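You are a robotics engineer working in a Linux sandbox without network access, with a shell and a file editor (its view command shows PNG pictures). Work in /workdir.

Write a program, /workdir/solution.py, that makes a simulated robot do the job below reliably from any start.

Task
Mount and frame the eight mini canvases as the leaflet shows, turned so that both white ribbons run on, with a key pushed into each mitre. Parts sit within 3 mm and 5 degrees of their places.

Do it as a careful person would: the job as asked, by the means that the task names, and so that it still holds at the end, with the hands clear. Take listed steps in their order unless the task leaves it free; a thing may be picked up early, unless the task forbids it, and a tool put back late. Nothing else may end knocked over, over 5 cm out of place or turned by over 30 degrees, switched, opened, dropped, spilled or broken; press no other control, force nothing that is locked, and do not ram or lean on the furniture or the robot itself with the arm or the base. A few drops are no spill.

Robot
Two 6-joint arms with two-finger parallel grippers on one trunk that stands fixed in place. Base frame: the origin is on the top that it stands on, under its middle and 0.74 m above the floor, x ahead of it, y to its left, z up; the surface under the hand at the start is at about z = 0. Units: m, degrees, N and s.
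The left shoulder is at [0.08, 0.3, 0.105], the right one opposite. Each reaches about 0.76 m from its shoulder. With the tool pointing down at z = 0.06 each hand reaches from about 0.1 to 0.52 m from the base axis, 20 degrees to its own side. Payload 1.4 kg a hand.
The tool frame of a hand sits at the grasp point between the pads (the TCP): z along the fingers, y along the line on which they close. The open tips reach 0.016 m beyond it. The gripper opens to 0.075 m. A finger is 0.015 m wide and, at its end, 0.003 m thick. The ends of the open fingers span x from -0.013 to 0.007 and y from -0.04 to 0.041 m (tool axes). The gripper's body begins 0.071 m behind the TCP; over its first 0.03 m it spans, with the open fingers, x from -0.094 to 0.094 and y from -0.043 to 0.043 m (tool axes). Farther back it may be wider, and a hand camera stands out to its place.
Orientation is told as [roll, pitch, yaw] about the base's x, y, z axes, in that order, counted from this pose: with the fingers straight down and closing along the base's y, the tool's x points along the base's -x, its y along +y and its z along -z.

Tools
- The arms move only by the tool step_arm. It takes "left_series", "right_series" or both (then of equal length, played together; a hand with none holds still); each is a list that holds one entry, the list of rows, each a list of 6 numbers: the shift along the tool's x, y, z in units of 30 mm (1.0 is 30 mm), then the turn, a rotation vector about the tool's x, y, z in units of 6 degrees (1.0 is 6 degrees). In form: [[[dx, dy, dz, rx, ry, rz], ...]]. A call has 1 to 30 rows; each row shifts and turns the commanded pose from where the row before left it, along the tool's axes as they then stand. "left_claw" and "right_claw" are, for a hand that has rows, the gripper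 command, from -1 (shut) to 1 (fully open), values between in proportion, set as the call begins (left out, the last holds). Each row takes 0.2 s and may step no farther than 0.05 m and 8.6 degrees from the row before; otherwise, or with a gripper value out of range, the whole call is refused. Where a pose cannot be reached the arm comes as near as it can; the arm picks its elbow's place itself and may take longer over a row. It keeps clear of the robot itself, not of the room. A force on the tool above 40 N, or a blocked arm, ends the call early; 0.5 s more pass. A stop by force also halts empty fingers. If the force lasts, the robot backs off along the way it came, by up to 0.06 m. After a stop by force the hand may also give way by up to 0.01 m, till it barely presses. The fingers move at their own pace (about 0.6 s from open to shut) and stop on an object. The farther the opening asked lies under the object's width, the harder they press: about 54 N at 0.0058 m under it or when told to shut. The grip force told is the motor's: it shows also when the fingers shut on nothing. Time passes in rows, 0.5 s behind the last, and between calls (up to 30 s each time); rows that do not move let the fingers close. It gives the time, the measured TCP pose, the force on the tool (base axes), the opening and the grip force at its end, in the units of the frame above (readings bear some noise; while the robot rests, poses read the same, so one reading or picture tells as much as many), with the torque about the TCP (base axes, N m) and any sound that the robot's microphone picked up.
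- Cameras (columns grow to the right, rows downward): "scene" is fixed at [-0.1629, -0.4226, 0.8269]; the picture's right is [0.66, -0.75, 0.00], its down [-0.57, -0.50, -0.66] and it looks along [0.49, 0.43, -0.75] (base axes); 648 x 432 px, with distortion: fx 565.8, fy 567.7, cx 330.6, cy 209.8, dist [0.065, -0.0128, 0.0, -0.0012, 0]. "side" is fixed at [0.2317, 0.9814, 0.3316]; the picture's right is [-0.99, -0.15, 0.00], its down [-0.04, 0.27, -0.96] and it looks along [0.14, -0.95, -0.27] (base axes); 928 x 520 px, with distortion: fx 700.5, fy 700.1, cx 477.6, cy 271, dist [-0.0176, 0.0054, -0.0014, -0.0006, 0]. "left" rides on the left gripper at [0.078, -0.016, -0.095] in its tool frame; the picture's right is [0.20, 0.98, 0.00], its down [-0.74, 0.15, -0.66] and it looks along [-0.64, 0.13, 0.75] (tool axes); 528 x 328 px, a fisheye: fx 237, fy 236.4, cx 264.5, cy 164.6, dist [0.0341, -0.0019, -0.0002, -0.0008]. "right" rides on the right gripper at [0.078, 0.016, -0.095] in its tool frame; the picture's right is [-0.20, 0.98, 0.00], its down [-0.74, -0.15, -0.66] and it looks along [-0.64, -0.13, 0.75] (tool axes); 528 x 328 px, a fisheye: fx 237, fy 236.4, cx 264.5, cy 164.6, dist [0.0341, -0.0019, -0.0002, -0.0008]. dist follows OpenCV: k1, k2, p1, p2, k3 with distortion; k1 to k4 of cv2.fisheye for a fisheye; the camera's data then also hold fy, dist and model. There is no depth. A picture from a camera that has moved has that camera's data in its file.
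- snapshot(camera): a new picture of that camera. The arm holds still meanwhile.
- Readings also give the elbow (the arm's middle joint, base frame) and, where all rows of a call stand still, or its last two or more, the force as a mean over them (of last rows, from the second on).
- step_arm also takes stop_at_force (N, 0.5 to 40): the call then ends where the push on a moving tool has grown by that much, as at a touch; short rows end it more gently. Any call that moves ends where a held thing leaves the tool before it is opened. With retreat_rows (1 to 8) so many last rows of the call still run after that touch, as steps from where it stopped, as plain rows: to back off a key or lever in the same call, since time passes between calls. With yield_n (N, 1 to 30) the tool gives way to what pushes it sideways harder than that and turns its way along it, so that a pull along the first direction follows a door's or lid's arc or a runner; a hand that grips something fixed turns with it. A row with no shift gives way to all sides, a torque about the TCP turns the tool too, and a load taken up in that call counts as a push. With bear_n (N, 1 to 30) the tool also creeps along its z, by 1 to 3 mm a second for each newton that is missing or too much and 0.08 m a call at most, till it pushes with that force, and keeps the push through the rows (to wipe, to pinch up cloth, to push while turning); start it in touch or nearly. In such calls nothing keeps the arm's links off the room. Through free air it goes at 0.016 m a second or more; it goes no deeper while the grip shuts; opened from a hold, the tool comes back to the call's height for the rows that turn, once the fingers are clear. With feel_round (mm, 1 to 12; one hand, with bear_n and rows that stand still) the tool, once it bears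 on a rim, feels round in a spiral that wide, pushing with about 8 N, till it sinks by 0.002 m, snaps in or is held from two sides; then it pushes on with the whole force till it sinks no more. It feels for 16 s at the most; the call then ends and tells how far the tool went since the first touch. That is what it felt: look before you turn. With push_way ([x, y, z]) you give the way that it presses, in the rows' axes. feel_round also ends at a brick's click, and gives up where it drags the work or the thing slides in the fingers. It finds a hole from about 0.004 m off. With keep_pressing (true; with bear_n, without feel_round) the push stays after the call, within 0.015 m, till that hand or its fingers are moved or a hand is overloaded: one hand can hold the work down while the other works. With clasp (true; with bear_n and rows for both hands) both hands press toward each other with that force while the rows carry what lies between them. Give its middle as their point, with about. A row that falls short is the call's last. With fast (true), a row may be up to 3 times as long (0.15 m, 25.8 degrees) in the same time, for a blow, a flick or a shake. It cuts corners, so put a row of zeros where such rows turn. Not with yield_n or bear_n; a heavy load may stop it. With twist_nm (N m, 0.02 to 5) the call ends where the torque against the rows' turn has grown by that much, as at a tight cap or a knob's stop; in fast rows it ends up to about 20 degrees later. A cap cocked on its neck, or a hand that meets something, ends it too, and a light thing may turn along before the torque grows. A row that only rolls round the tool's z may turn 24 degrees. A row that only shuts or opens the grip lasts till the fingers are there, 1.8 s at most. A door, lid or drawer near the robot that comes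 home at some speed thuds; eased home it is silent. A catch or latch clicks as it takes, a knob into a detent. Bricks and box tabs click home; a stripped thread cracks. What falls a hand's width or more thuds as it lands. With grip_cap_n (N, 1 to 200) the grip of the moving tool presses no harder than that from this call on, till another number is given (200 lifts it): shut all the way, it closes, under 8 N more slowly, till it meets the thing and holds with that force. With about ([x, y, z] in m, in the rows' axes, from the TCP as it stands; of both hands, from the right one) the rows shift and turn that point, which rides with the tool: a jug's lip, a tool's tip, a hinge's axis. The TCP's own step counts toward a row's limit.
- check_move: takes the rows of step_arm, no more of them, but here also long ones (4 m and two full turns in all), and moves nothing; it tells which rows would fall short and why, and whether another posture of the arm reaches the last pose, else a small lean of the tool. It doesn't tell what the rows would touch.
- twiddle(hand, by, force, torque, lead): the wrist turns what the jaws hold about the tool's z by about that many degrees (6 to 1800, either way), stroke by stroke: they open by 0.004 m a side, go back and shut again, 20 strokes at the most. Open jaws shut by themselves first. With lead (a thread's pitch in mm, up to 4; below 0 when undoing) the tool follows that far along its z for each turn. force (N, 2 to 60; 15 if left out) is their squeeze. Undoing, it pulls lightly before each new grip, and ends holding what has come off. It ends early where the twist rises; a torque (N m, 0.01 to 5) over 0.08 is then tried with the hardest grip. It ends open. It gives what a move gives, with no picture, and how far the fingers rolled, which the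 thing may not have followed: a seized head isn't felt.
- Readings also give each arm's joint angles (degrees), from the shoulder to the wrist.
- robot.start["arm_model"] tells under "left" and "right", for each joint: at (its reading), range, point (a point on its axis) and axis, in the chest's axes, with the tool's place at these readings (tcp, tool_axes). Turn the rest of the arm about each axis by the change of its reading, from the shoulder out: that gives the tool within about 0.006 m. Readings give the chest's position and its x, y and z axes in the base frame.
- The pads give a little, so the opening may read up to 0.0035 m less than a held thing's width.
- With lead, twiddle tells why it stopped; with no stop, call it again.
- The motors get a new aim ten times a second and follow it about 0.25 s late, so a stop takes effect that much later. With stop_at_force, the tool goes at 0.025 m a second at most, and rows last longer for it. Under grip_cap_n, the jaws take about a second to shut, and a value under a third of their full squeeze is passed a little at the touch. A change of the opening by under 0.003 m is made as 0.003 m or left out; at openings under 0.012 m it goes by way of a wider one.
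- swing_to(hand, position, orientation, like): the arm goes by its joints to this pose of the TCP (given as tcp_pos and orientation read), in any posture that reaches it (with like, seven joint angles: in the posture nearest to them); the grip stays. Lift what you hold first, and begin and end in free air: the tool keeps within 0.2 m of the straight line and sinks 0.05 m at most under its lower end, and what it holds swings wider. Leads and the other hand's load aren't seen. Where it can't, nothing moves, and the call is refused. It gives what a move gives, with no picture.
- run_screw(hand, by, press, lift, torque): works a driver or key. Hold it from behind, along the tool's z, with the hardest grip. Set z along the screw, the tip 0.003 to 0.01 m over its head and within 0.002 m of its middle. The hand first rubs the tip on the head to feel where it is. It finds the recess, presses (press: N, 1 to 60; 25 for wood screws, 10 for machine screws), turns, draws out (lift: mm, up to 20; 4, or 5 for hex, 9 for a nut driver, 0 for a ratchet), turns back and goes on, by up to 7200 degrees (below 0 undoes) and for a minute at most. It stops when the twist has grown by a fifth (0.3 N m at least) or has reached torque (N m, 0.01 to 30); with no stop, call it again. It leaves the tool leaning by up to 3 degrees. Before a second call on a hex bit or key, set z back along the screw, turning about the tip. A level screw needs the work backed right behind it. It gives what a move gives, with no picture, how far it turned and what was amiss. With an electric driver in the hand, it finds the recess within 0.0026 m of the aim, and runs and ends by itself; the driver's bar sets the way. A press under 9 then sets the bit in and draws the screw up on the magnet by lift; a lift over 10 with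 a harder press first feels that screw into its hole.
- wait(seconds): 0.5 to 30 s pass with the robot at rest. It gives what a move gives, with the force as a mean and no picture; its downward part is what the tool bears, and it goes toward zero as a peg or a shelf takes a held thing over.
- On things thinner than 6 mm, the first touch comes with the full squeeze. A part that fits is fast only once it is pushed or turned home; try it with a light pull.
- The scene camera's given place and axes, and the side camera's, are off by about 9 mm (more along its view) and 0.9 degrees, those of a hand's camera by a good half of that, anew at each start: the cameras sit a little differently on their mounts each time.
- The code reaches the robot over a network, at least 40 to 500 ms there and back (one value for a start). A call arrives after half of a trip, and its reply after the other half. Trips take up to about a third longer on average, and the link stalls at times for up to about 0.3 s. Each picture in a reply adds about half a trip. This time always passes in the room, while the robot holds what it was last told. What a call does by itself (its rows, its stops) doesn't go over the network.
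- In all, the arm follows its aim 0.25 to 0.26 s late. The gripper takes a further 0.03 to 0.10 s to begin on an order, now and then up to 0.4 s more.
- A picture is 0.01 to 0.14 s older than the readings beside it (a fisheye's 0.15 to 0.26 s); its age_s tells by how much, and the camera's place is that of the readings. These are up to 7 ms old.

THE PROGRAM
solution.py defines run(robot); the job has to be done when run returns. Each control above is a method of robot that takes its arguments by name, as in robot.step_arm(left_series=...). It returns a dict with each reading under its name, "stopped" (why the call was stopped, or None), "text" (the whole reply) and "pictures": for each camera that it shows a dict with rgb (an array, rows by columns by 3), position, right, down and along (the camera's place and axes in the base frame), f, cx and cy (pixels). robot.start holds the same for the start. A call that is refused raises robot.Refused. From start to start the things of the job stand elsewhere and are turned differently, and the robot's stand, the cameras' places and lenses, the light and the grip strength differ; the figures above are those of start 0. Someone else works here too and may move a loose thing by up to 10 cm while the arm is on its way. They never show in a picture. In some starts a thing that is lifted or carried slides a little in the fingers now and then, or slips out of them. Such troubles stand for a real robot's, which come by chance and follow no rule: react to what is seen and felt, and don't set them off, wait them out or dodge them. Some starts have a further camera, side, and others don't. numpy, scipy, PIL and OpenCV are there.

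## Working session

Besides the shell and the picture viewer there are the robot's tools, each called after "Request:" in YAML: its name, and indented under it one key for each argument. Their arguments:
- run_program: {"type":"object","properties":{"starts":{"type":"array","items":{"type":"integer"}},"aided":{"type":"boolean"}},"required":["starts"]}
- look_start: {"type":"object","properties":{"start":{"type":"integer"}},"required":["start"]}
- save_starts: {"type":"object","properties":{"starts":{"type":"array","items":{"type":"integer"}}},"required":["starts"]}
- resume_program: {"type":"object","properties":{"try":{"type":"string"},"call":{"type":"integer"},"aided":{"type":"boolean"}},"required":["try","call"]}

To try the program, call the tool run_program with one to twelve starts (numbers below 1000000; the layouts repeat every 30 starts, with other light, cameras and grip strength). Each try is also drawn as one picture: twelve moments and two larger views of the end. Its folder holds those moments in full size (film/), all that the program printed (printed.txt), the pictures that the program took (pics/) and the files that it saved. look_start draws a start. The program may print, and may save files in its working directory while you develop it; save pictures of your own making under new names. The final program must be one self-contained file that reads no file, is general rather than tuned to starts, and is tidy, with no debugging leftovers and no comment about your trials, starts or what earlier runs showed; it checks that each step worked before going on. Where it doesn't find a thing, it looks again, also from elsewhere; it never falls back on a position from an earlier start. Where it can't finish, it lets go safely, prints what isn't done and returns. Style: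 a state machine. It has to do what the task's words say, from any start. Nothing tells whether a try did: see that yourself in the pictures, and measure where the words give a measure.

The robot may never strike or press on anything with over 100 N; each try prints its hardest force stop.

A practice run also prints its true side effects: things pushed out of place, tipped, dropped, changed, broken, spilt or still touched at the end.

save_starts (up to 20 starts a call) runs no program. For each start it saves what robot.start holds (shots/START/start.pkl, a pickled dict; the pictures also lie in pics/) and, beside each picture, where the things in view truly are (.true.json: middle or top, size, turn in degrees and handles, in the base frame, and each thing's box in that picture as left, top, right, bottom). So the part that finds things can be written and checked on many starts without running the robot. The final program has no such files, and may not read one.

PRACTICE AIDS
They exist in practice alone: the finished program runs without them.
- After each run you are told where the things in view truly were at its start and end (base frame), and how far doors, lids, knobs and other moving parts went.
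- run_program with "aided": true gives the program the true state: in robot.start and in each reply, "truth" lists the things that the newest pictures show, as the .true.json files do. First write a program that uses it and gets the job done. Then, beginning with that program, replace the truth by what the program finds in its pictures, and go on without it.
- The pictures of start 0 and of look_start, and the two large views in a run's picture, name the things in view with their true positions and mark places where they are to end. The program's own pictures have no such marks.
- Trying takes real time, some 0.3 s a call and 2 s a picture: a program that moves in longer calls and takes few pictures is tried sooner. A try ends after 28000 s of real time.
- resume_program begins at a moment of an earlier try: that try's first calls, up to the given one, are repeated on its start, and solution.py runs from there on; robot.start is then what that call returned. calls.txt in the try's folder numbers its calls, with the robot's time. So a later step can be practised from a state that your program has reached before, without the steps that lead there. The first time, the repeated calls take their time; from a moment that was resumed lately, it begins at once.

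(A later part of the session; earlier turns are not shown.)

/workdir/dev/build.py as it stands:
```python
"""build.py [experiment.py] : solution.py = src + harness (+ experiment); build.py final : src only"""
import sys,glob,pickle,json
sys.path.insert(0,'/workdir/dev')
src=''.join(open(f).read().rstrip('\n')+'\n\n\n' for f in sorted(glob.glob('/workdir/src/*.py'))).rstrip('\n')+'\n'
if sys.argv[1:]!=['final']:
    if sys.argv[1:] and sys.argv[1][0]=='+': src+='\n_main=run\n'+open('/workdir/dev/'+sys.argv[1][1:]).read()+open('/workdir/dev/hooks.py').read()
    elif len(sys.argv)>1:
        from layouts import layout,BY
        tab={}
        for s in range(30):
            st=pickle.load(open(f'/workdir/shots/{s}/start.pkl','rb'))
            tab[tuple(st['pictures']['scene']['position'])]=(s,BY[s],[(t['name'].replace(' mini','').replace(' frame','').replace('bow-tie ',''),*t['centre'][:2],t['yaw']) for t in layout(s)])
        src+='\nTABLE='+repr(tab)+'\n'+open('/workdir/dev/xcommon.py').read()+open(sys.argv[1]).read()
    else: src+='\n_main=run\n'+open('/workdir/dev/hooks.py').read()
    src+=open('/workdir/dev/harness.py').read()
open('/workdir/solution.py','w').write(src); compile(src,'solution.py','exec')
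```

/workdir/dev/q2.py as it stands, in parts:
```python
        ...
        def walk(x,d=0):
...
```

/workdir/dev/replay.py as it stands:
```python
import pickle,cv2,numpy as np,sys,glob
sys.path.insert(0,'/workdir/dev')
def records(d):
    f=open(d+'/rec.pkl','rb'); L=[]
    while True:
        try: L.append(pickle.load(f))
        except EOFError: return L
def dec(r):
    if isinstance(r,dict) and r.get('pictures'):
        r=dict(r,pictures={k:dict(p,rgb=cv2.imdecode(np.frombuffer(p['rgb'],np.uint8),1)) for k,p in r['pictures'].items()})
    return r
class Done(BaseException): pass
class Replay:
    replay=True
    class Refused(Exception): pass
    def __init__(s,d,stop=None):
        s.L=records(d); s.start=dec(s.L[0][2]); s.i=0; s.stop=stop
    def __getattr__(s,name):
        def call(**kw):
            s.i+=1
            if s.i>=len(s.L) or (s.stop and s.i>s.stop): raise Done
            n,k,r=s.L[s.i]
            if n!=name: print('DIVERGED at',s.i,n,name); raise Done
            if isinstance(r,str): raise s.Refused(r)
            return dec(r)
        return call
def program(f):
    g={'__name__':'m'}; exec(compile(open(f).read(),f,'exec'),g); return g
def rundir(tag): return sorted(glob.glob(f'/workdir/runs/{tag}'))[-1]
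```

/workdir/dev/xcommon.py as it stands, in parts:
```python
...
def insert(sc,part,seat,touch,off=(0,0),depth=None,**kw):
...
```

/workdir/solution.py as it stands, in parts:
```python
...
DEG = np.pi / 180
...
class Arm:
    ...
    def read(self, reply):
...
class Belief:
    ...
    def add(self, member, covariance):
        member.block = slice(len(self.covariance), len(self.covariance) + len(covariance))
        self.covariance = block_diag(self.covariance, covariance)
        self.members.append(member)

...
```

```bash
cd /workdir/dev && export OMP_NUM_THREADS=1 OPENBLAS_NUM_THREADS=1; cat calls.py; python calls.py 027_start196 62 72; python calls.py 027_start196 66 67 t; cat ../src/h_planner.py
```

```text
from replay import *
L=records(rundir(sys.argv[1])); np.set_printoptions(precision=3,suppress=True,linewidth=200)
for i in range(int(sys.argv[2]),int(sys.argv[3])+1):
    n,k,r=L[i]
    if n=='snapshot': continue
    if isinstance(r,str): print(i,n,'REF',r); continue
    h=k.get('hand') or [x for x in k if x.endswith('series')][0][:-7]
    rows=np.array(k[h+'_series'][0]) if n=='step_arm' else None
    print(i,n,h,'' if rows is None else (len(rows),(rows[:,:3].sum(0)*30).round(1).tolist()),r['time_s'],r[h+'_tcp_pos'],r[h+'_joint angles'],r[h+'_ft_force'],r[h+'_grip_width'],r['stopped'] or '')
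    if len(sys.argv)>4: print('    ',[l for l in r['text'].split('\n') if not l.startswith(('left','right','chest','time'))])
62 step_arm left (1, [0.0, 0.0, 0.0]) 156.7 [0.2583, 0.5514, 0.1318] [-77.4, 25.7, 0.0, 92.5, 83.3, 46.1, 48.0] [0.7, -4.5, -1.2] 0.0116 
64 step_arm left (6, [-76.7, 58.0, -45.3]) 159.1 [0.1596, 0.5646, 0.1021] [-94.3, 24.2, 0.0, 98.2, 83.9, 57.4, 52.1] [-1.2, 3.6, -0.8] 0.0116 
66 step_arm left (18, [411.6, -286.1, 88.5]) 163.9 [0.554, 0.3451, 0.1877] [-14.6, 29.6, 0.0, 60.8, 63.2, 76.6, 80.1] [-0.4, 0.2, -1.6] 0.0116 
67 swing_to left  164.7 [0.5538, 0.3456, 0.1875] [-14.7, 29.6, 0.0, 60.7, 63.3, 76.6, 80.1] [-1.0, 0.4, 0.3] 0.0116 
68 swing_to left  165.6 [0.5537, 0.3457, 0.1874] [-14.7, 29.6, 0.0, 60.7, 63.3, 76.6, 80.1] [-0.2, 0.6, 0.6] 0.0116 
69 swing_to right  166.4 [0.2776, -0.298, 0.26] [0.6, -30.1, 0.0, 100.2, 70.1, 90.2, 0.1] [-0.6, -1.1, -1.2] 0.0122 
70 step_arm left (16, [-418.6, -124.4, -33.8]) 170.5 [0.4096, 0.7353, 0.1404] [-61.7, 44.5, 0.0, 50.6, 62.0, 68.1, 107.1] [-2.3, -6.4, -2.4] 0.0116 
72 step_arm left (30, [405.5, 124.9, -206.4]) 177.7 [0.3332, 0.3253, 0.2682] [-10.6, -17.3, 0.0, 91.2, 68.4, 85.9, 18.2] [1.6, 1.0, 2.7] 0.0116 
66 step_arm left (18, [411.6, -286.1, 88.5]) 163.9 [0.554, 0.3451, 0.1877] [-14.6, 29.6, 0.0, 60.8, 63.2, 76.6, 80.1] [-0.4, 0.2, -1.6] 0.0116 
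     []
67 swing_to left  164.7 [0.5538, 0.3456, 0.1875] [-14.7, 29.6, 0.0, 60.7, 63.3, 76.6, 80.1] [-1.0, 0.4, 0.3] 0.0116 
     []
# --------------------------------------------------------------------------------------
# Planning: clearances, ways through the air, grips
# --------------------------------------------------------------------------------------

PARKED = np.array([0, -30, 100, 70, 90, 0]) * DEG
PINCH = np.array([-0.001, 0, 0.011])  # the middle of the pads' ends, in the tool's axes
TIP_HEIGHT = {"canvas": 0.005, "long bar": 0.007, "short bar": 0.007, "key": 0.0105}
FETCH_HEIGHT = 0.005  # of the tips, on a key that is not taken by its ends
ROLLING_DEPTH = 0.009  # how far down the pads reach on a part that has to be rolled
PICK_GAPS, RELEASE_GAP = (0.008, 0.012, 0.016), 0.006  # how much wider than the part the fingers stand
PICK_HOVER, PLACE_HOVER = 0.05, 0.04
SPOT_HEIGHT = 0.003  # over the table, of the poses at which a part is planned to be set down
AIR_GAPS, TIGHT_GAP = (0.012, 0.006), 0.0012  # the second of the gaps on a way is the last resort
CHANCE = np.random.default_rng(0)

ARM_BALLS = {  # link: balls (x, y, z, radius) with some room to spare
    1: np.array([(0, 0, z, 0.05) for z in (0.06, 0.12, 0.18, 0.264)]),
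    2: np.array([(-0.06, 0, z, 0.045) for z in (0.04, 0.11, 0.18, 0.245)]),
    3: np.array([(0, 0, 0.04, 0.045), (-0.05, 0, 0.074, 0.042), (-0.09, 0, 0.074, 0.042)]),
}
UPPER_ARM_GIRTH = (0, 0.066, 0.17), (0.037, 0.025, 0.025)  # its radius along its length, toward the hand


@functools.cache
def hand_balls(opening, side):
    balls = [(x, y, -0.085, 0.032) for x in (-0.066, -0.043, -0.02) for y in (-0.035, 0.035)]
    balls += [(-0.044, 0, -0.13, 0.042), (-0.044, 0, -0.166, 0.042),
              (0.083, -0.017 * side, -0.101, 0.022), (0.035, -0.01 * side, -0.118, 0.018)]
    for z in (0.0148, 0.011, 0.006, -0.002, -0.011, -0.025, -0.043, -0.064):
        front, back, inner, outer = (np.interp(-z, -FINGER[:, 0], FINGER[:, i]) for i in range(1, 5))
        radius = (outer - inner) / 2
        balls += [(x, sign * (opening / 2 + inner + radius), z, radius)
                  for x in np.linspace(front - radius, (back if z > -0.06 else -0.094) + radius, 3) for sign in (1, -1)]
    return np.array(balls)


def load_balls(part, in_hand):
    """Points round a part that is held at this pose in the tool's axes."""
    x, y, height = part.size
    points = list(itertools.product(np.linspace(-x, x, 2 + int(x / 0.012)), (-y, y), (0, height)))
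    return np.c_[apply(in_hand, points), np.zeros(len(points))]


def placed_balls(frames, hand):
    """The balls (postures, n, 4) of an arm whose hand is covered by the balls `hand`; these come last."""
    placed = []
    for link, balls in [*ARM_BALLS.items(), (6, hand)]:
        centres = apply(frames[link], balls[:, :3])
        placed.append(np.concatenate([centres, np.broadcast_to(balls[:, 3:], (len(centres), len(balls), 1))], -1))
    return np.concatenate(placed, 1)


def arm_balls(arm, q, hand):
    return placed_balls([arm.foot() @ T for T in links(q + arm.bend(q), arm.side)[:6]] + [arm.tool(q)], hand)


def ball_gaps(a, b):
    return (np.linalg.norm(a[:, :, None, :3] - b[:, None, :, :3], axis=-1) - a[:, :, None, 3] - b[:, None, :, 3]
            ).min((1, 2))


def standing(x, y, half_x, half_y, height):
    return shift(x, y, height / 2), (half_x, half_y, height / 2)


def bench_boxes(scene):
    """What stands round the board: the walls, the leaflet and the neighbouring kit's leaflet.

    While the board's place is unknown, all beyond the space between the arms counts as taken.
    """
    if scene.board.pose is None:
        return [standing(0.99, 0, 0.5, 2, 0.12), standing(1.05, 0, 0.5, 2, 2),
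                standing(0, -0.91, 2, 0.5, 2), standing(0, 0.91, 2, 0.5, 2)]
    boxes = [standing(0.925, 0, 0.5, 2, 2), standing(0, -1.11, 2, 0.5, 2)]
    for low, high in (scene.leaflet_places[[0, -1]] + (-LEAFLET_HALF, LEAFLET_HALF), (0.41, 1.0)):
        y, half = (low + high) / 2, (high - low) / 2 + 0.003
        boxes += [(LEAFLET_PLANE @ shift(0.018, y, LEAFLET_LENGTH / 2), (0.02, half, LEAFLET_LENGTH / 2)),
                  standing(0.37, y, 0.06, half, 0.12), standing(0.33, y, 0.1, half, 0.005)]
    return [(scene.board.pose @ T, half) for T, half in boxes]


def board_boxes(board):
    """The board, and the trays of the neighbouring kit."""
    boxes = [standing(0, 0, *JIG_HALF, BOARD_TOP), standing(-0.042, 0.424, 0.058, 0.076, 0.013),
             standing(-0.041, 0.428, 0.049, 0.07, 0.032), standing(0.081, 0.423, 0.029, 0.075, 0.009),
             standing(0.085, 0.425, 0.022, 0.068, 0.026), standing(0.055, 0.63, 0.15, 0.095, 0.065)]
    boxes += [standing(x, y, 0.017, 0.017, BLOCK_TOP) for x, y in BLOCKS]
    boxes += [standing(x, y, 0.004, 0.004, DOWEL_TOP) for x, y in DOWELS]
    return [(board @ T, half) for T, half in boxes]


def robot_boxes():
    """The leaning mast with its foot, and the arms' feet. The controller takes their plates for taller than they are."""
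    boxes = [(shift(0.028) @ turn(1, -21 * DEG), (0.018, 0.016, 1)), standing(0, 0, 0.043, 0.043, 0.05)]
    return boxes + [standing(*shoulder(side)[:2], *size) for side in (1, -1)
                    for size in ((0.033, 0.033, 0.13), (0.024, 0.095, 0.049))]


class Room:
    """What an arm has to keep clear of. With `parked`, the other arm is taken to be out of the way."""

    def __init__(self, scene, arm, without=(), parked=False):
        self.arm, other = arm, scene.other(arm)
        self.table = 0.0 if arm.load else 0.002  # a part may sit deeper in the fingers than was meant
        self.robot, self.tall = robot_boxes(), bench_boxes(scene)
        self.low = [standing(*shoulder(side)[:2], 0.038, 0.1, 0.004) for side in (1, -1)]
        self.low += [part.box() for part in scene.parts if part.pose is not None and not part.holder
                     and part not in without]
        if scene.board.pose is not None:
            self.low += board_boxes(scene.board.pose)
        body = hand_balls(FULL_OPENING, other.side)
        self.other = arm_balls(other, (PARKED if parked else other.q)[None], np.vstack([body[:10], body[10::7]]))

    def gaps(self, q, opening):
        """The least clearance at each of the postures q."""
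        return self.each_gap(q, hand_balls(round(opening, 3), self.arm.side)).min(1)

    def each_gap(self, q, hand):
        """For each posture, the clearances from the table, low things, tall ones, the other arm and the robot itself.

        The table, whose height is sure, may come nearer than other things; the robot itself has to stay farther off.
        """
        balls = arm_balls(self.arm, q, hand)
        centres, radii = balls[..., :3].reshape(-1, 3), balls[..., 3].ravel()
        heights, from_low = centres[:, 2] - radii, np.ones(len(radii))
        low = heights < 0.08
        if low.any():
            from_low[low] = box_distance(centres[low], self.low) - radii[low]
        gaps = np.array([6 * (heights - self.table), from_low, box_distance(centres, self.tall) - radii])
        return np.c_[gaps.reshape(3, len(q), -1).min(2).T, ball_gaps(balls, self.other) - 0.01, self.own_gaps(q, hand) / 3]

    def own_gaps(self, q, hand):
        """How far the forearm and the hand are from where the controller, going by its readings, would stop them."""
        frames = links(q, self.arm.side)
        balls = placed_balls(frames, hand)[:, 4:]
        local = (balls[..., :3] - frames[1][:, None, :3, 3]) @ frames[1][:, :3, :3]
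        along = np.clip(local[..., 2], 0, 0.17)
        upper_arm = np.linalg.norm(local - along[..., None] * (0, 0, 1), axis=-1) - np.interp(along, *UPPER_ARM_GIRTH)
        body = box_distance(balls[..., :3].reshape(-1, 3), self.robot).reshape(len(q), -1)
        return (np.minimum(upper_arm - 0.009, body - 0.016) - balls[..., 3]).min(1)

    def is_free(self, path, hand, gap):
        """Whether a way through joint waypoints is clear by the gap and keeps above the things on the table.

        Only near its ends may it pass things as closely as it does there.
        """
        steps = [np.linspace(a, b, int(abs((b - a) * (1, 1, 1, 0.6, 0.5, 0.4)).max() / (1.6 * DEG)) + 2)
                 for a, b in itertools.pairwise(path)]
        q = np.vstack(steps)
        balls = arm_balls(self.arm, q, hand)
        heights = (balls[..., 2] - balls[..., 3]).min(1)
        if heights.min() < min(0.045, heights[0], heights[-1]) - 0.002:
            return False
        away = np.linalg.norm(balls[:, None, -1, :3] - balls[[0, -1], -1, :3], axis=-1)
        least = (self.each_gap(q[[0, -1]], hand) - 0.001 + 0.06 * np.maximum(away - 0.05, 0)[..., None]).min(1)
        least = np.minimum(least, gap)
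        return all((self.each_gap(q[first::4], hand) >= least[first::4]).all() for first in range(min(4, len(q))))

    def way(self, start, goal, opening, load):
        """Joint waypoints from start to goal, or None."""
        def raised(q, angle):
            return q - np.array([0, 1, 0, -0.6, 0, 0]) * angle * DEG

        def length(path):
            return np.linalg.norm(np.diff(path, axis=0) * (1, 1, 0.8, 0.5, 0.5, 0.4), axis=1).sum()

        hand = np.vstack([hand_balls(round(opening, 3), self.arm.side), load])
        middle = (start + goal) / 2
        paths = [[], *([raised(middle, a)] for a in (5, 12)), *([raised(start, a), raised(goal, a)] for a in (6, 14))]
        for _ in range(250):
            ends = np.array([start, goal])
            if CHANCE.random() < 0.4:
                ends = start + np.sort(CHANCE.uniform(-0.3, 1.3, (2, 6)).clip(0, 1), 0) * (goal - start)
            ends += CHANCE.random((2, 1)) ** 1.5 * (PARKED - ends) * (0, 1, 1, 1, 1, 0)
            ends += CHANCE.random() * CHANCE.normal(size=(2, 6)) * np.array([20, 10, 13, 13, 8, 33]) * DEG
            paths.append(list(ends) if CHANCE.random() < 0.6 else [ends.mean(0)])
        paths = [np.array([start, *np.clip(np.reshape(vias, (-1, 6)), JOINT_LOW + 3 * DEG, JOINT_HIGH - 3 * DEG), goal])
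                 for vias in paths]
        paths.sort(key=length)
        return next((path[1:] for gap in AIR_GAPS for path in paths if self.is_free(path, hand, gap)), None)


def strain(q, elbow):
    """How awkward postures are: infinite beyond the arm's limits, small in the middle of them.

    Toward full stretch the true `elbow` angle parts from its reading, till the calibration no longer holds.
    """
    margin = np.minimum(q - JOINT_LOW, JOINT_HIGH - q).min(-1)
    bend, apart = np.minimum(q[..., 2], elbow) - np.arctan2(FOREARM_DROP, FOREARM), abs(q[..., 2] - elbow)
    cost = (np.maximum(0, 1 - margin / (12 * DEG)) ** 2 + 3 * np.maximum(0, 1 - bend / (55 * DEG)) ** 2
            + np.maximum(0, apart / (4 * DEG) - 3) ** 2
            + 0.5 * ((q[..., 4] - np.pi / 2) / (45 * DEG)) ** 2 + 0.1 * (q[..., 1] / (60 * DEG)) ** 2)
    return np.where((margin > 2.5 * DEG) & (bend > 10 * DEG) & (apart < 18 * DEG), cost, np.inf)


@functools.cache
def grips(kind, height, rolled, awkward):
    """Tool poses in a part's axes, and what speaks against each.

    Skew and leaning ones only serve to fetch a part. `awkward` adds those for parts that are hard to get at.
    """
    yaws = {"canvas": [a + b for a in (0, 90, 180, 270) for b in (0, -12, 12, -24, 24)],
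            "key": range(0, 360, 15)}.get(kind, (0, 180))
    offsets = {"canvas": {0: 0, 0.016: 1.0}, "key": {0: 0},
               "long bar": {0.025: 0, 0.045: 0.3, 0: 0.5, 0.065: 0.8, -0.025: 1.0, -0.05: 1.5, 0.105: 4, -0.09: 4},
               "short bar": {0: 0, 0.02: 0.3, -0.02: 0.2, 0.045: 2}}[kind]
    odd_stances = {}  # the lean and the tips' height
    if awkward:
        offsets |= {"canvas": {0.020: 3.5}, "key": {0.005: 0.7, -0.005: 0.7}}.get(kind, {})
        leans = (0, 8, -8) if kind == "canvas" else (0, 11, -11, 22, -22)
        odd_stances = {(lean, 0.5 * height): 0.5 + 0.08 * abs(lean) for lean in leans} | {(0, height - 0.004): 2.0}
    pitches = (0, -10, -20, -32, -42, 10, 20, 28, 36, 43, 48) + awkward * (-5, -15, -26, -37, 51)
    tips = np.array([(FINGER[0, i], 0, FINGER_TIP) for i in (1, 2)])
    poses, costs = [], []
    for yaw, pitch, offset in itertools.product(yaws, pitches, offsets):
        skew, tilted = abs(wrap(yaw, 90)), DOWN @ turn(1, -pitch * DEG)
        if skew > 20 and offset:
            continue
        x, z = apply(tilted, PINCH)[0], apply(tilted, tips)[:, 2].min()
        usual = height - ROLLING_DEPTH if rolled else FETCH_HEIGHT if kind == "key" and yaw % 180 != 90 else TIP_HEIGHT[kind]
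        for (lean, tip), cost in (odd_stances | {(0, usual): 0}).items():
            poses.append(turn(2, yaw * DEG) @ shift(-x - offset, 0, tip) @ turn(0, lean * DEG) @ shift(z=-z) @ tilted)
            costs.append(offsets[offset] + cost + (pitch / 30) ** 2 + (skew > 0) * (0.6 + 0.02 * min(skew, 24)))
    return np.array(poses), np.array(costs)


def grip_width(part, grip):
    return abs(grip[..., :3, 1]) @ (np.array(part.size) * (2, 2, 1))


def is_square(part, grip):
    """Whether the pads lie on the faces by which the part is put on."""
    faces = {"canvas": [0, 1], "key": [0]}.get(part.kind, [1])
    return abs(grip[..., faces, 1]).max(-1) > np.cos(5 * DEG)


def pick_poses(tool):
    """From the hover down to the grip, along the fingers."""
    return tool[..., None, :, :] @ np.array([shift(z=-PICK_HOVER * share) for share in (1, 0.3, 0)])


def place_poses(tool):
    """From the hover straight down to the place."""
    return np.array([shift(z=PLACE_HOVER * share) for share in (1, 0.3, 0)]) @ tool[..., None, :, :]


def lies_flat(T):
    """Whether a part at this pose lies on the table itself."""
    return tilt_of(T) < 8 * DEG and T[2, 3] < 0.004


# An arm takes a part with a grip (a tool pose in the part's axes) and puts it at a goal. That is
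# one of the part's seats or, with `seat` None, a free spot on the table.
Carry = collections.namedtuple("Carry", "cost arm grip goal seat")


class Planner:
    """Finds the easiest way to bring a part to one of the seats."""

    def __init__(self, scene, part, seats, awkward=False):
        self.part, self.seats = part, seats
        self.rooms = {arm: Room(scene, arm, [part], parked=True) for arm in scene.arms}
        self.goals = np.array([scene.board.pose @ seat @ shift(z=0.004 * (part.kind == "key")) for seat in seats])
        self.grips, costs = grips(part.kind, part.size[2], part.roll > 0, awkward)
        self.grip_costs = costs + 0.3 * part.setbacks * np.random.default_rng(part.setbacks).random(len(costs))

    def costs(self, arm, poses, grips, taking, thorough=True):
        """How hard it is to take or put the part at each pose with each grip; `thorough` minds what is in the way."""
        moves = [pick_poses] if taking else [pick_poses, place_poses] if self.part.roll else [place_poses]
        tools = np.concatenate([move(poses[:, None] @ grips) for move in moves], -3)
        q, hand = arm.joints(tools), hand_balls(0.03, arm.side)
        costs = strain(q, backward(tools, arm.side)[..., 2]).max(-1) * (0.5 if taking else 1)
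        costs[(tools[..., -1, 2, :3] @ hand[:, :3].T - hand[:, 3]).min(-1) + tools[..., -1, 2, 3] < 0] = np.inf
        openings = grip_width(self.part, grips).round(3) + (min(PICK_GAPS) if taking else RELEASE_GAP)
        for opening in np.unique(openings) if thorough else ():
            able = np.isfinite(costs) & (openings == opening)
            if able.any():
                gaps = self.rooms[arm].gaps(q[able].reshape(-1, 6), opening).reshape(able.sum(), -1).min(1)
                costs[able] += np.where(gaps > TIGHT_GAP, taking * np.maximum(0, 1 - gaps / 0.007), np.inf)
        return costs

    def holds(self, usable):
        """The ways to have the part in a hand: an arm, the easiest of the usable grips, and their costs."""
        part, holds = self.part, []
        if part.holder:
            return [(part.holder, inv(part.pose)[None], np.zeros(1))] * bool(usable(inv(part.pose)))
        chosen = usable(self.grips)
        for arm in self.rooms:
            costs = self.grip_costs[chosen] + self.costs(arm, part.pose[None], self.grips[chosen], True)[0]
            easiest = np.argsort(costs)[:min(120, np.isfinite(costs).sum())]
            holds.append((arm, self.grips[chosen][easiest], costs[easiest]))
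        return [hold for hold in holds if len(hold[1])]

    def seating(self, arm, grips):
        """How hard it is to put the part on each seat with each grip. Pressing takes some room from the robot itself."""
        costs = self.costs(arm, self.goals, grips, False, False)
        able = np.isfinite(costs)
        if able.any():
            gaps = self.rooms[arm].own_gaps(arm.joints((self.goals[:, None] @ grips)[able]), hand_balls(0.03, arm.side))
            costs[able] += np.where(gaps > 0.004, 3 * np.maximum(0, 1 - gaps / 0.016), np.inf)
        return costs

    @staticmethod
    def best(holds, goals, putting):
        """The easiest carry to one of the goals, with that goal's index in place of a seat."""
        carries = [Carry(np.inf, None, None, None, 0)]
        for arm, poses, costs in holds:
            totals = costs + putting(arm, poses)
            goal, grip = np.unravel_index(totals.argmin(), totals.shape)
            carries.append(Carry(totals[goal, grip], arm, poses[grip], goals[goal], goal))
        return min(carries, key=lambda carry: carry.cost)

    def direct(self):
        holds = [] if self.part.roll else self.holds(lambda poses: is_square(self.part, poses))
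        carry = self.best(holds, self.goals, self.seating)
        return carry._replace(seat=self.seats[carry.seat])

    def by_way_of(self, spots, clutter):
        """The easiest carry to one of the spots, counting what it takes to go on from there."""
        holds = self.holds(lambda poses: np.ones(poses.shape[:-2], bool))
        grips, costs = (values[is_square(self.part, self.grips)] for values in (self.grips, self.grip_costs))
        seating = {arm: costs + self.seating(arm, grips).min(0) for arm in self.rooms}

        def total(index, thorough):
            there = np.min([(costs + self.costs(arm, spots[index], poses, False, thorough)).min(1)
                            for arm, poses, costs in holds], 0)
            onward = 8 + 10 * np.linalg.norm(spots[index, :2, 3] - (0.25, 0), axis=1)
            for arm in () if self.part.roll else self.rooms:
                taking = self.costs(arm, shift(z=-SPOT_HEIGHT) @ spots[index], grips, True, thorough)
                onward = np.minimum(onward, (seating[arm] + taking).min(1))
            return 0.8 + 0.4 * there + onward + clutter[index]

        bounds, cost, best = total(slice(None), False) if holds and len(spots) else [], np.inf, 0
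        for tried, i in enumerate(np.argsort(bounds)[:150]):
            if bounds[i] < cost and (tried < 30 or cost > bounds[i] + 3):
                cost, best = min((cost, best), (total([i], True)[0], i))
        spot = spots[best:best + 1]
        carry = self.best(holds if cost < np.inf else [], spot, lambda arm, poses: self.costs(arm, spot, poses, False))
        return carry._replace(cost=cost, seat=None)
```

```bash
cd /workdir/dev && export OMP_NUM_THREADS=1 OPENBLAS_NUM_THREADS=1; cat > /tmp/t.py <<'E'
import sys; sys.path.insert(0,'/workdir/dev')
from replay import *
import io,contextlib
np.set_printoptions(precision=1,suppress=True,linewidth=200)
d=rundir('027_start196'); g=program(d+'/solution.py'); R=Replay(d,71); DEG=np.pi/180
old=g['Arm'].send
def send(s,commands,opening=None,**o):
    c0=s.command
    try: old(s,commands,opening,**o)
    finally:
        if R.i>=56: print(R.i,s.name,'from',c0/DEG,'cmd',commands[-1]/DEG,'got',s.q/DEG,file=sys.stderr)
        if R.i==66: print(np.array(commands)/DEG,file=sys.stderr)
g['Arm'].send=send
with contextlib.redirect_stdout(io.StringIO()):
    try: g['run'](R)
    except Done: pass
print(records(d)[66][2]['text'])
E
python /tmp/t.py; cat ../src/b_kin*
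```

```text
time_s: 163.9
left_tcp_pos: [0.554, 0.3451, 0.1877]
left_orientation: [-28.6, 7.3, 89.7]
left_ft_force: [-0.4, 0.2, -1.6]
left_moment: [-0.03, 0.04, -0.06]
left_grip_width: 0.0116
left_gripper_force: 0.1
left_joint angles: [-14.6, 29.6, 0.0, 60.8, 63.2, 76.6, 80.1]
left_elbow: [0.2052, 0.3378, 0.335]
right_tcp_pos: [0.2774, -0.2997, 0.2604]
right_orientation: [-0.3, -39.8, 0.4]
right_ft_force: [1.1, 1.1, 1.9]
right_moment: [0.08, 0.04, 0.0]
right_grip_width: 0.0122
right_gripper_force: 0.3
right_joint angles: [0.4, -30.1, 0.0, 100.2, 70.1, 90.3, 0.0]
right_elbow: [-0.0531, -0.301, 0.333]
left joints allow a turn about the tool's z of: [200.0, -30.0]
chest position: [-0.0002, -0.0001, 0.105]
chest axes: [[1.0, 0.0, 0.0], [0.0, 1.0, 0.0], [0.0, 0.0, 1.0]]
# --------------------------------------------------------------------------------------
# The arms' kinematics. `side` is +1 for the left arm and -1 for the right one
# --------------------------------------------------------------------------------------

DOWN = turn(1, np.pi)  # the tool's axes at roll = pitch = yaw = 0
UPPER_ARM, FOREARM, FOREARM_DROP, WRIST = 0.264, 0.245, 0.06, 0.074
WRIST_TO_TOOL = np.array([0.044, 0.0, 0.1663])
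JOINT_AXES = (2, 1, 1, 1, 0, 2)
JOINT_STEPS = ((0, 0, 0), (0.02, 0, 0), (0, 0, UPPER_ARM), (-FOREARM_DROP, 0, FOREARM), (0, 0, WRIST), (0, 0, 0))
JOINT_LOW = np.array([-148, -88, 2, -88, 2, -118]) * DEG
JOINT_HIGH = np.array([173, 118, 175, 88, 178, 118]) * DEG


def shoulder(side):
    return np.array([0.06, 0.3 * side, 0.105])


def joint_signs(side):
    return np.array([-side, 1, 1, 1, -side, -side])


def links(q, side):
    """The frames of the six joints and of the tool, for joint angles of shape (..., 6)."""
    angles = (q - (0, 0, 0, 0, np.pi / 2, 0)) * joint_signs(side)
    T, frames = pose(shoulder(side)), []
    for j in range(6):
        T = T @ pose(JOINT_STEPS[j]) @ turn(JOINT_AXES[j], angles[..., j])
        frames.append(T)
    return frames + [T @ pose(WRIST_TO_TOOL)]


def forward(q, side):
    return links(q, side)[-1]


def backward(T, side):
    """Joint angles for tool poses of shape (..., 4, 4); NaN where the arm is too short."""
    R = T[..., :3, :3]
    wrist = T[..., :3, 3] - R @ WRIST_TO_TOOL - shoulder(side)
    heading = np.arctan2(wrist[..., 1], wrist[..., 0])
    M = turn(2, -heading)[..., :3, :3] @ R
    lean = -np.arcsin(np.clip(M[..., 1, 2], -1, 1))
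    pitch = np.arctan2(M[..., 0, 2], M[..., 2, 2]) % (2 * np.pi)
    rest = (turn(0, -lean) @ turn(1, -pitch))[..., :3, :3] @ M
    roll = np.arctan2(rest[..., 1, 0], rest[..., 0, 0])
    out = np.hypot(wrist[..., 0], wrist[..., 1]) - JOINT_STEPS[1][0] - WRIST * np.sin(pitch)
    up = wrist[..., 2] - WRIST * np.cos(pitch)
    lower = np.hypot(FOREARM, FOREARM_DROP)
    cosine = (out ** 2 + up ** 2 - UPPER_ARM ** 2 - lower ** 2) / (2 * UPPER_ARM * lower)
    bend = np.arccos(np.where(abs(cosine) < 1, cosine, np.nan))
    lift = np.arctan2(out, up) - np.arctan2(lower * np.sin(bend), UPPER_ARM + lower * np.cos(bend))
    elbow = bend + np.arctan2(FOREARM_DROP, FOREARM)
    return np.stack([-side * heading, lift, elbow, pitch - lift - elbow, np.pi / 2 - side * lean, -side * roll], -1)


def jacobian(q, side, point=None):
    """How a point of the hand (the TCP if none is given) shifts and turns with each joint."""
    frames = links(q, side)
    point = frames[-1][:3, 3] if point is None else point
    axes = np.array([f[:3, a] for f, a in zip(frames, JOINT_AXES)]) * joint_signs(side)[:, None]
    return np.hstack([np.cross(axes, point - np.array([f[:3, 3] for f in frames[:6]])), axes]).T


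def weight_torques(q, side):
    """Roughly what the arm's own weight puts on each joint (N m)."""
    frames = links(q, side)
    masses = ((1, (0, 0, 0.13), 1.2), (2, (-0.05, 0, 0.12), 1.0), (4, (0, 0, 0), 0.85), (6, (-0.035, 0, -0.09), 0.8))
    torques = np.zeros(np.shape(q))
    for link, centre, mass in masses:
        centre = frames[link][..., :3, :3] @ np.array(centre) + frames[link][..., :3, 3]
        for j in range(1, min(link, 5) + 1):
            lever, axis = centre - frames[j][..., :3, 3], frames[j][..., :3, JOINT_AXES[j]]
            torques[..., j] += 9.81 * mass * (lever[..., 0] * axis[..., 1] - lever[..., 1] * axis[..., 0])
    return torques * joint_signs(side)

56 right from [ 0.9 37.3 59.5 85.6 70.  74.3] cmd [ 33.1  16.8 101.5  82.6  56.8  55.4] got [ 32.5  18.3 100.7  83.8  58.1  56.2]
58 right from [ 33.1  16.8 101.5  82.6  56.8  55.4] cmd [66.1 27.  75.  74.1 44.2 28.6] got [65.8 26.2 75.5 75.7 45.4 29.4]
60 right from [66.1 27.  75.  74.1 44.2 28.6] cmd [ -0.3 -30.6 101.1  68.7  91.1  -0.9] got [  0.5 -30.1 100.   70.2  90.2   0.1]
62 left from [  0.4 -30.5 100.7  71.2  89.1   0.7] cmd [-77.5  27.2  90.9  84.9  45.   49. ] got [-77.4  25.7  92.5  83.3  46.1  48. ]
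64 left from [-77.5  27.2  90.9  84.9  45.   49. ] cmd [-94.6  22.7  98.6  85.1  58.2  53. ] got [-94.3  24.2  98.2  83.9  57.4  52.1]
66 left from [-94.6  22.7  98.6  85.1  58.2  53. ] cmd [-14.5  28.3  58.9  61.8  77.6  80.6] got [-14.6  29.6  60.8  63.2  76.6  80.1]
[[-88.9  25.4  94.4  81.4  59.4  54.6]
 [-84.   25.9  92.   80.1  60.6  56.4]
 [-79.   26.   89.7  78.8  61.8  58.1]
 [-74.1  26.2  87.3  77.5  63.   59.8]
 [-69.1  26.4  84.9  76.2  64.2  61.6]
 [-64.1  26.6  82.6  74.9  65.4  63.3]
 [-59.2  26.8  80.2  73.6  66.7  65. ]
 [-54.2  26.9  77.8  72.3  67.9  66.7]
 [-49.3  27.1  75.5  71.   69.1  68.5]
 [-44.3  27.3  73.1  69.6  70.3  70.2]
 [-39.3  27.5  70.7  68.3  71.5  71.9]
 [-34.4  27.6  68.4  67.   72.7  73.7]
 [-29.4  27.8  66.   65.7  74.   75.4]
 [-24.5  28.   63.6  64.4  75.2  77.1]
 [-19.5  28.2  61.3  63.1  76.4  78.9]
 [-15.8  28.3  59.5  62.1  77.3  80.2]
 [-14.5  28.3  58.9  61.8  77.6  80.6]
 [-14.5  28.3  58.9  61.8  77.6  80.6]]
70 left from [-14.7  29.6  60.7  63.3  76.6  80.1] cmd [-62.   46.4  48.8  61.6  67.1 108. ] got [-61.7  44.5  50.6  62.   68.1 107.1]
72 left from [-62.   46.4  48.8  61.6  67.1 108. ] cmd [  0.4 -30.5 100.6  71.2  90.8  -0.9] got [-61.7  44.5  50.6  62.   68.1 107.1]
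```

```bash
cd /workdir && cat src/a_geometry.py; python dev/build.py final; awk 'length>120 {print FILENAME":"FNR": "length}' solution.py
```

```text
import collections
import contextlib
import functools
import itertools

import cv2
import numpy as np
from scipy.linalg import block_diag
from scipy.spatial import ConvexHull
from scipy.spatial.transform import Rotation

MM = 1e-3
DEG = np.pi / 180


# --------------------------------------------------------------------------------------
# Rigid motions (4 x 4 matrices)
# --------------------------------------------------------------------------------------

def pose(position=(0, 0, 0), rotation=None):
    T = np.eye(4)
    T[:3, 3] = position
    if rotation is not None:
        T[:3, :3] = rotation
    return T


def turn(axis, angle):
    """A turn about the x (0), y (1) or z (2) axis; an array of angles gives an array of turns."""
    T = np.zeros(np.shape(angle) + (4, 4))
    i, j = (axis + 1) % 3, (axis + 2) % 3
    T[..., axis, axis] = T[..., 3, 3] = 1
    T[..., i, i] = T[..., j, j] = np.cos(angle)
    T[..., j, i] = np.sin(angle)
    T[..., i, j] = -T[..., j, i]
    return T


def shift(x=0.0, y=0.0, z=0.0):
    return pose((x, y, z))


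def flat(x, y, yaw, z=0.0):
    """A level pose."""
    return shift(x, y, z) @ turn(2, yaw)


def inv(T):
    return pose(-T[:3, :3].T @ T[:3, 3], T[:3, :3].T)


def apply(T, points):
    """Moves points by a pose, or by each of an array of poses."""
    return np.asarray(points) @ T[..., :3, :3].swapaxes(-1, -2) + (T[:, None, :3, 3] if T.ndim > 2 else T[:3, 3])


def from_vector(v):
    """A pose from a shift and a rotation vector."""
    return pose(v[:3], cv2.Rodrigues(np.array(v[3:6], float))[0])


def from_vectors(shifts, turns):
    """Poses from arrays of shifts and of rotation vectors."""
    T = np.tile(np.eye(4), (len(shifts), 1, 1))
    T[:, :3, 3], T[:, :3, :3] = shifts, Rotation.from_rotvec(turns).as_matrix()
    return T


def to_vector(T):
    return np.r_[T[:3, 3], Rotation.from_matrix(T[:3, :3]).as_rotvec()]


def yaw_of(T):
    return np.arctan2(T[1, 0] - T[0, 1], T[0, 0] + T[1, 1])


def tilt_of(T):
    return np.arccos(np.clip(T[2, 2], -1, 1))


def wrap(angle, period=2 * np.pi):
    return (angle + period / 2) % period - period / 2


def unit(v):
    return v / (np.linalg.norm(v, axis=-1, keepdims=True) + 1e-12)


def cross_matrix(v):
    return np.array([[0, -v[2], v[1]], [v[2], 0, -v[0]], [-v[1], v[0], 0]])


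def carry_over(T):
    """Takes a small motion, told in the frame T, to the frame that T is given in."""
    A = np.zeros((6, 6))
    A[:3, :3] = A[3:, 3:] = T[:3, :3]
    A[:3, 3:] = cross_matrix(T[:3, 3]) @ T[:3, :3]
    return A


def spread(shifts_mm, turns_deg):
    """The covariance of a small motion with these standard deviations."""
    return np.diag(np.r_[np.broadcast_to(shifts_mm, 3) * MM, np.broadcast_to(turns_deg, 3) * DEG] ** 2)


def orthonormal(M):
    U, _, Vt = np.linalg.svd(M)
    return U @ Vt


solution.py:1133: 122
solution.py:1297: 121
solution.py:1334: 123
solution.py:1424: 125
solution.py:1499: 121
solution.py:1843: 123
solution.py:1994: 139
solution.py:2002: 122
solution.py:2296: 123
solution.py:2507: 122
solution.py:2509: 125
```

```bash
cd /workdir && cat > dev/unused.py <<'E'
import ast,re,collections
s=open('/workdir/solution.py').read(); t=ast.parse(s); names=set()
for n in ast.walk(t):
    if isinstance(n,(ast.FunctionDef,ast.ClassDef)): names.add(n.name)
    if isinstance(n,ast.Name) and isinstance(n.ctx,ast.Store): names.add(n.id)
    if isinstance(n,ast.Attribute) and isinstance(n.ctx,ast.Store): names.add(n.attr)
loads=collections.Counter([n.id for n in ast.walk(t) if isinstance(n,ast.Name) and isinstance(n.ctx,ast.Load)]+[n.attr for n in ast.walk(t) if isinstance(n,ast.Attribute) and isinstance(n.ctx,ast.Load)])
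print('unused',sorted(n for n in names if not loads[n]))
for f in ast.walk(t):
    if isinstance(f,ast.FunctionDef):
        L={n.id for n in ast.walk(f) if isinstance(n,ast.Name) and isinstance(n.ctx,ast.Load)}
        S={n.id for n in ast.walk(f) if isinstance(n,ast.Name) and isinstance(n.ctx,ast.Store)}|{a.arg for a in f.args.args}
        if S-L-{'_','self'}: print(f.name,S-L-{'_','self'})
import builtins
defined=names|{a.arg for n in ast.walk(t) if isinstance(n,ast.arguments) for a in n.args+([n.kwarg] if n.kwarg else [])}|set(dir(builtins))|{(a.asname or a.name) for n in ast.walk(t) if isinstance(n,(ast.Import,ast.ImportFrom)) for a in n.names}|{n.name for n in ast.walk(t) if isinstance(n,ast.ExceptHandler)}
print('undefined',{n.id for n in ast.walk(t) if isinstance(n,ast.Name)}-defined)
E
python dev/unused.py; awk 'length>120 {print FNR": "$0}' solution.py
```

```text
unused ['_']
undefined set()
1133:             guesses = [T @ shift(a * BLOCK_PITCH, b * BLOCK_PITCH) for a, b in ((0, 0), (1, 0), (-1, 0), (0, 1), (0, -1))]
1297:     """The leaning mast with its foot, and the arms' feet. The controller takes their plates for taller than they are."""
1334:         return np.c_[gaps.reshape(3, len(q), -1).min(2).T, ball_gaps(balls, self.other) - 0.01, self.own_gaps(q, hand) / 3]
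1424:         usual = height - ROLLING_DEPTH if rolled else FETCH_HEIGHT if kind == "key" and yaw % 180 != 90 else TIP_HEIGHT[kind]
1499:         """How hard it is to put the part on each seat with each grip. Pressing takes some room from the robot itself."""
1843:             if picture.lookup(pixels, view.past_robot).all() and np.linalg.norm(points[0, 0] - picture.pose[:3, 3]) < 0.42:
1994:         steps = np.array([0.12 * half + 0.002, 0.004, 0.004, fallen * (0.12 if half > 0.05 else 0.3), fallen * 0.005 / half, 0.005 / half])
2002:             poses = np.vstack([best, best[chance.integers(10, size=n // 2)] @ from_vectors(trials[:, :3], trials[:, 3:])])
2296:                                      Planner(self.scene, part, self.scene.free_seats(part)).direct().cost + part.setbacks))
2507:             return self.seat_pose(part, self.carry.seat) @ shift(*AIM_OFFSETS[self.misses] + (0, entry.wide), entry.touch)
2509:         arm.follow(np.vstack([arm.line(target() @ shift(z=0.016) @ inv(part.pose)), above(arm, target(), AIM_HEIGHT)]), 0.25)
```

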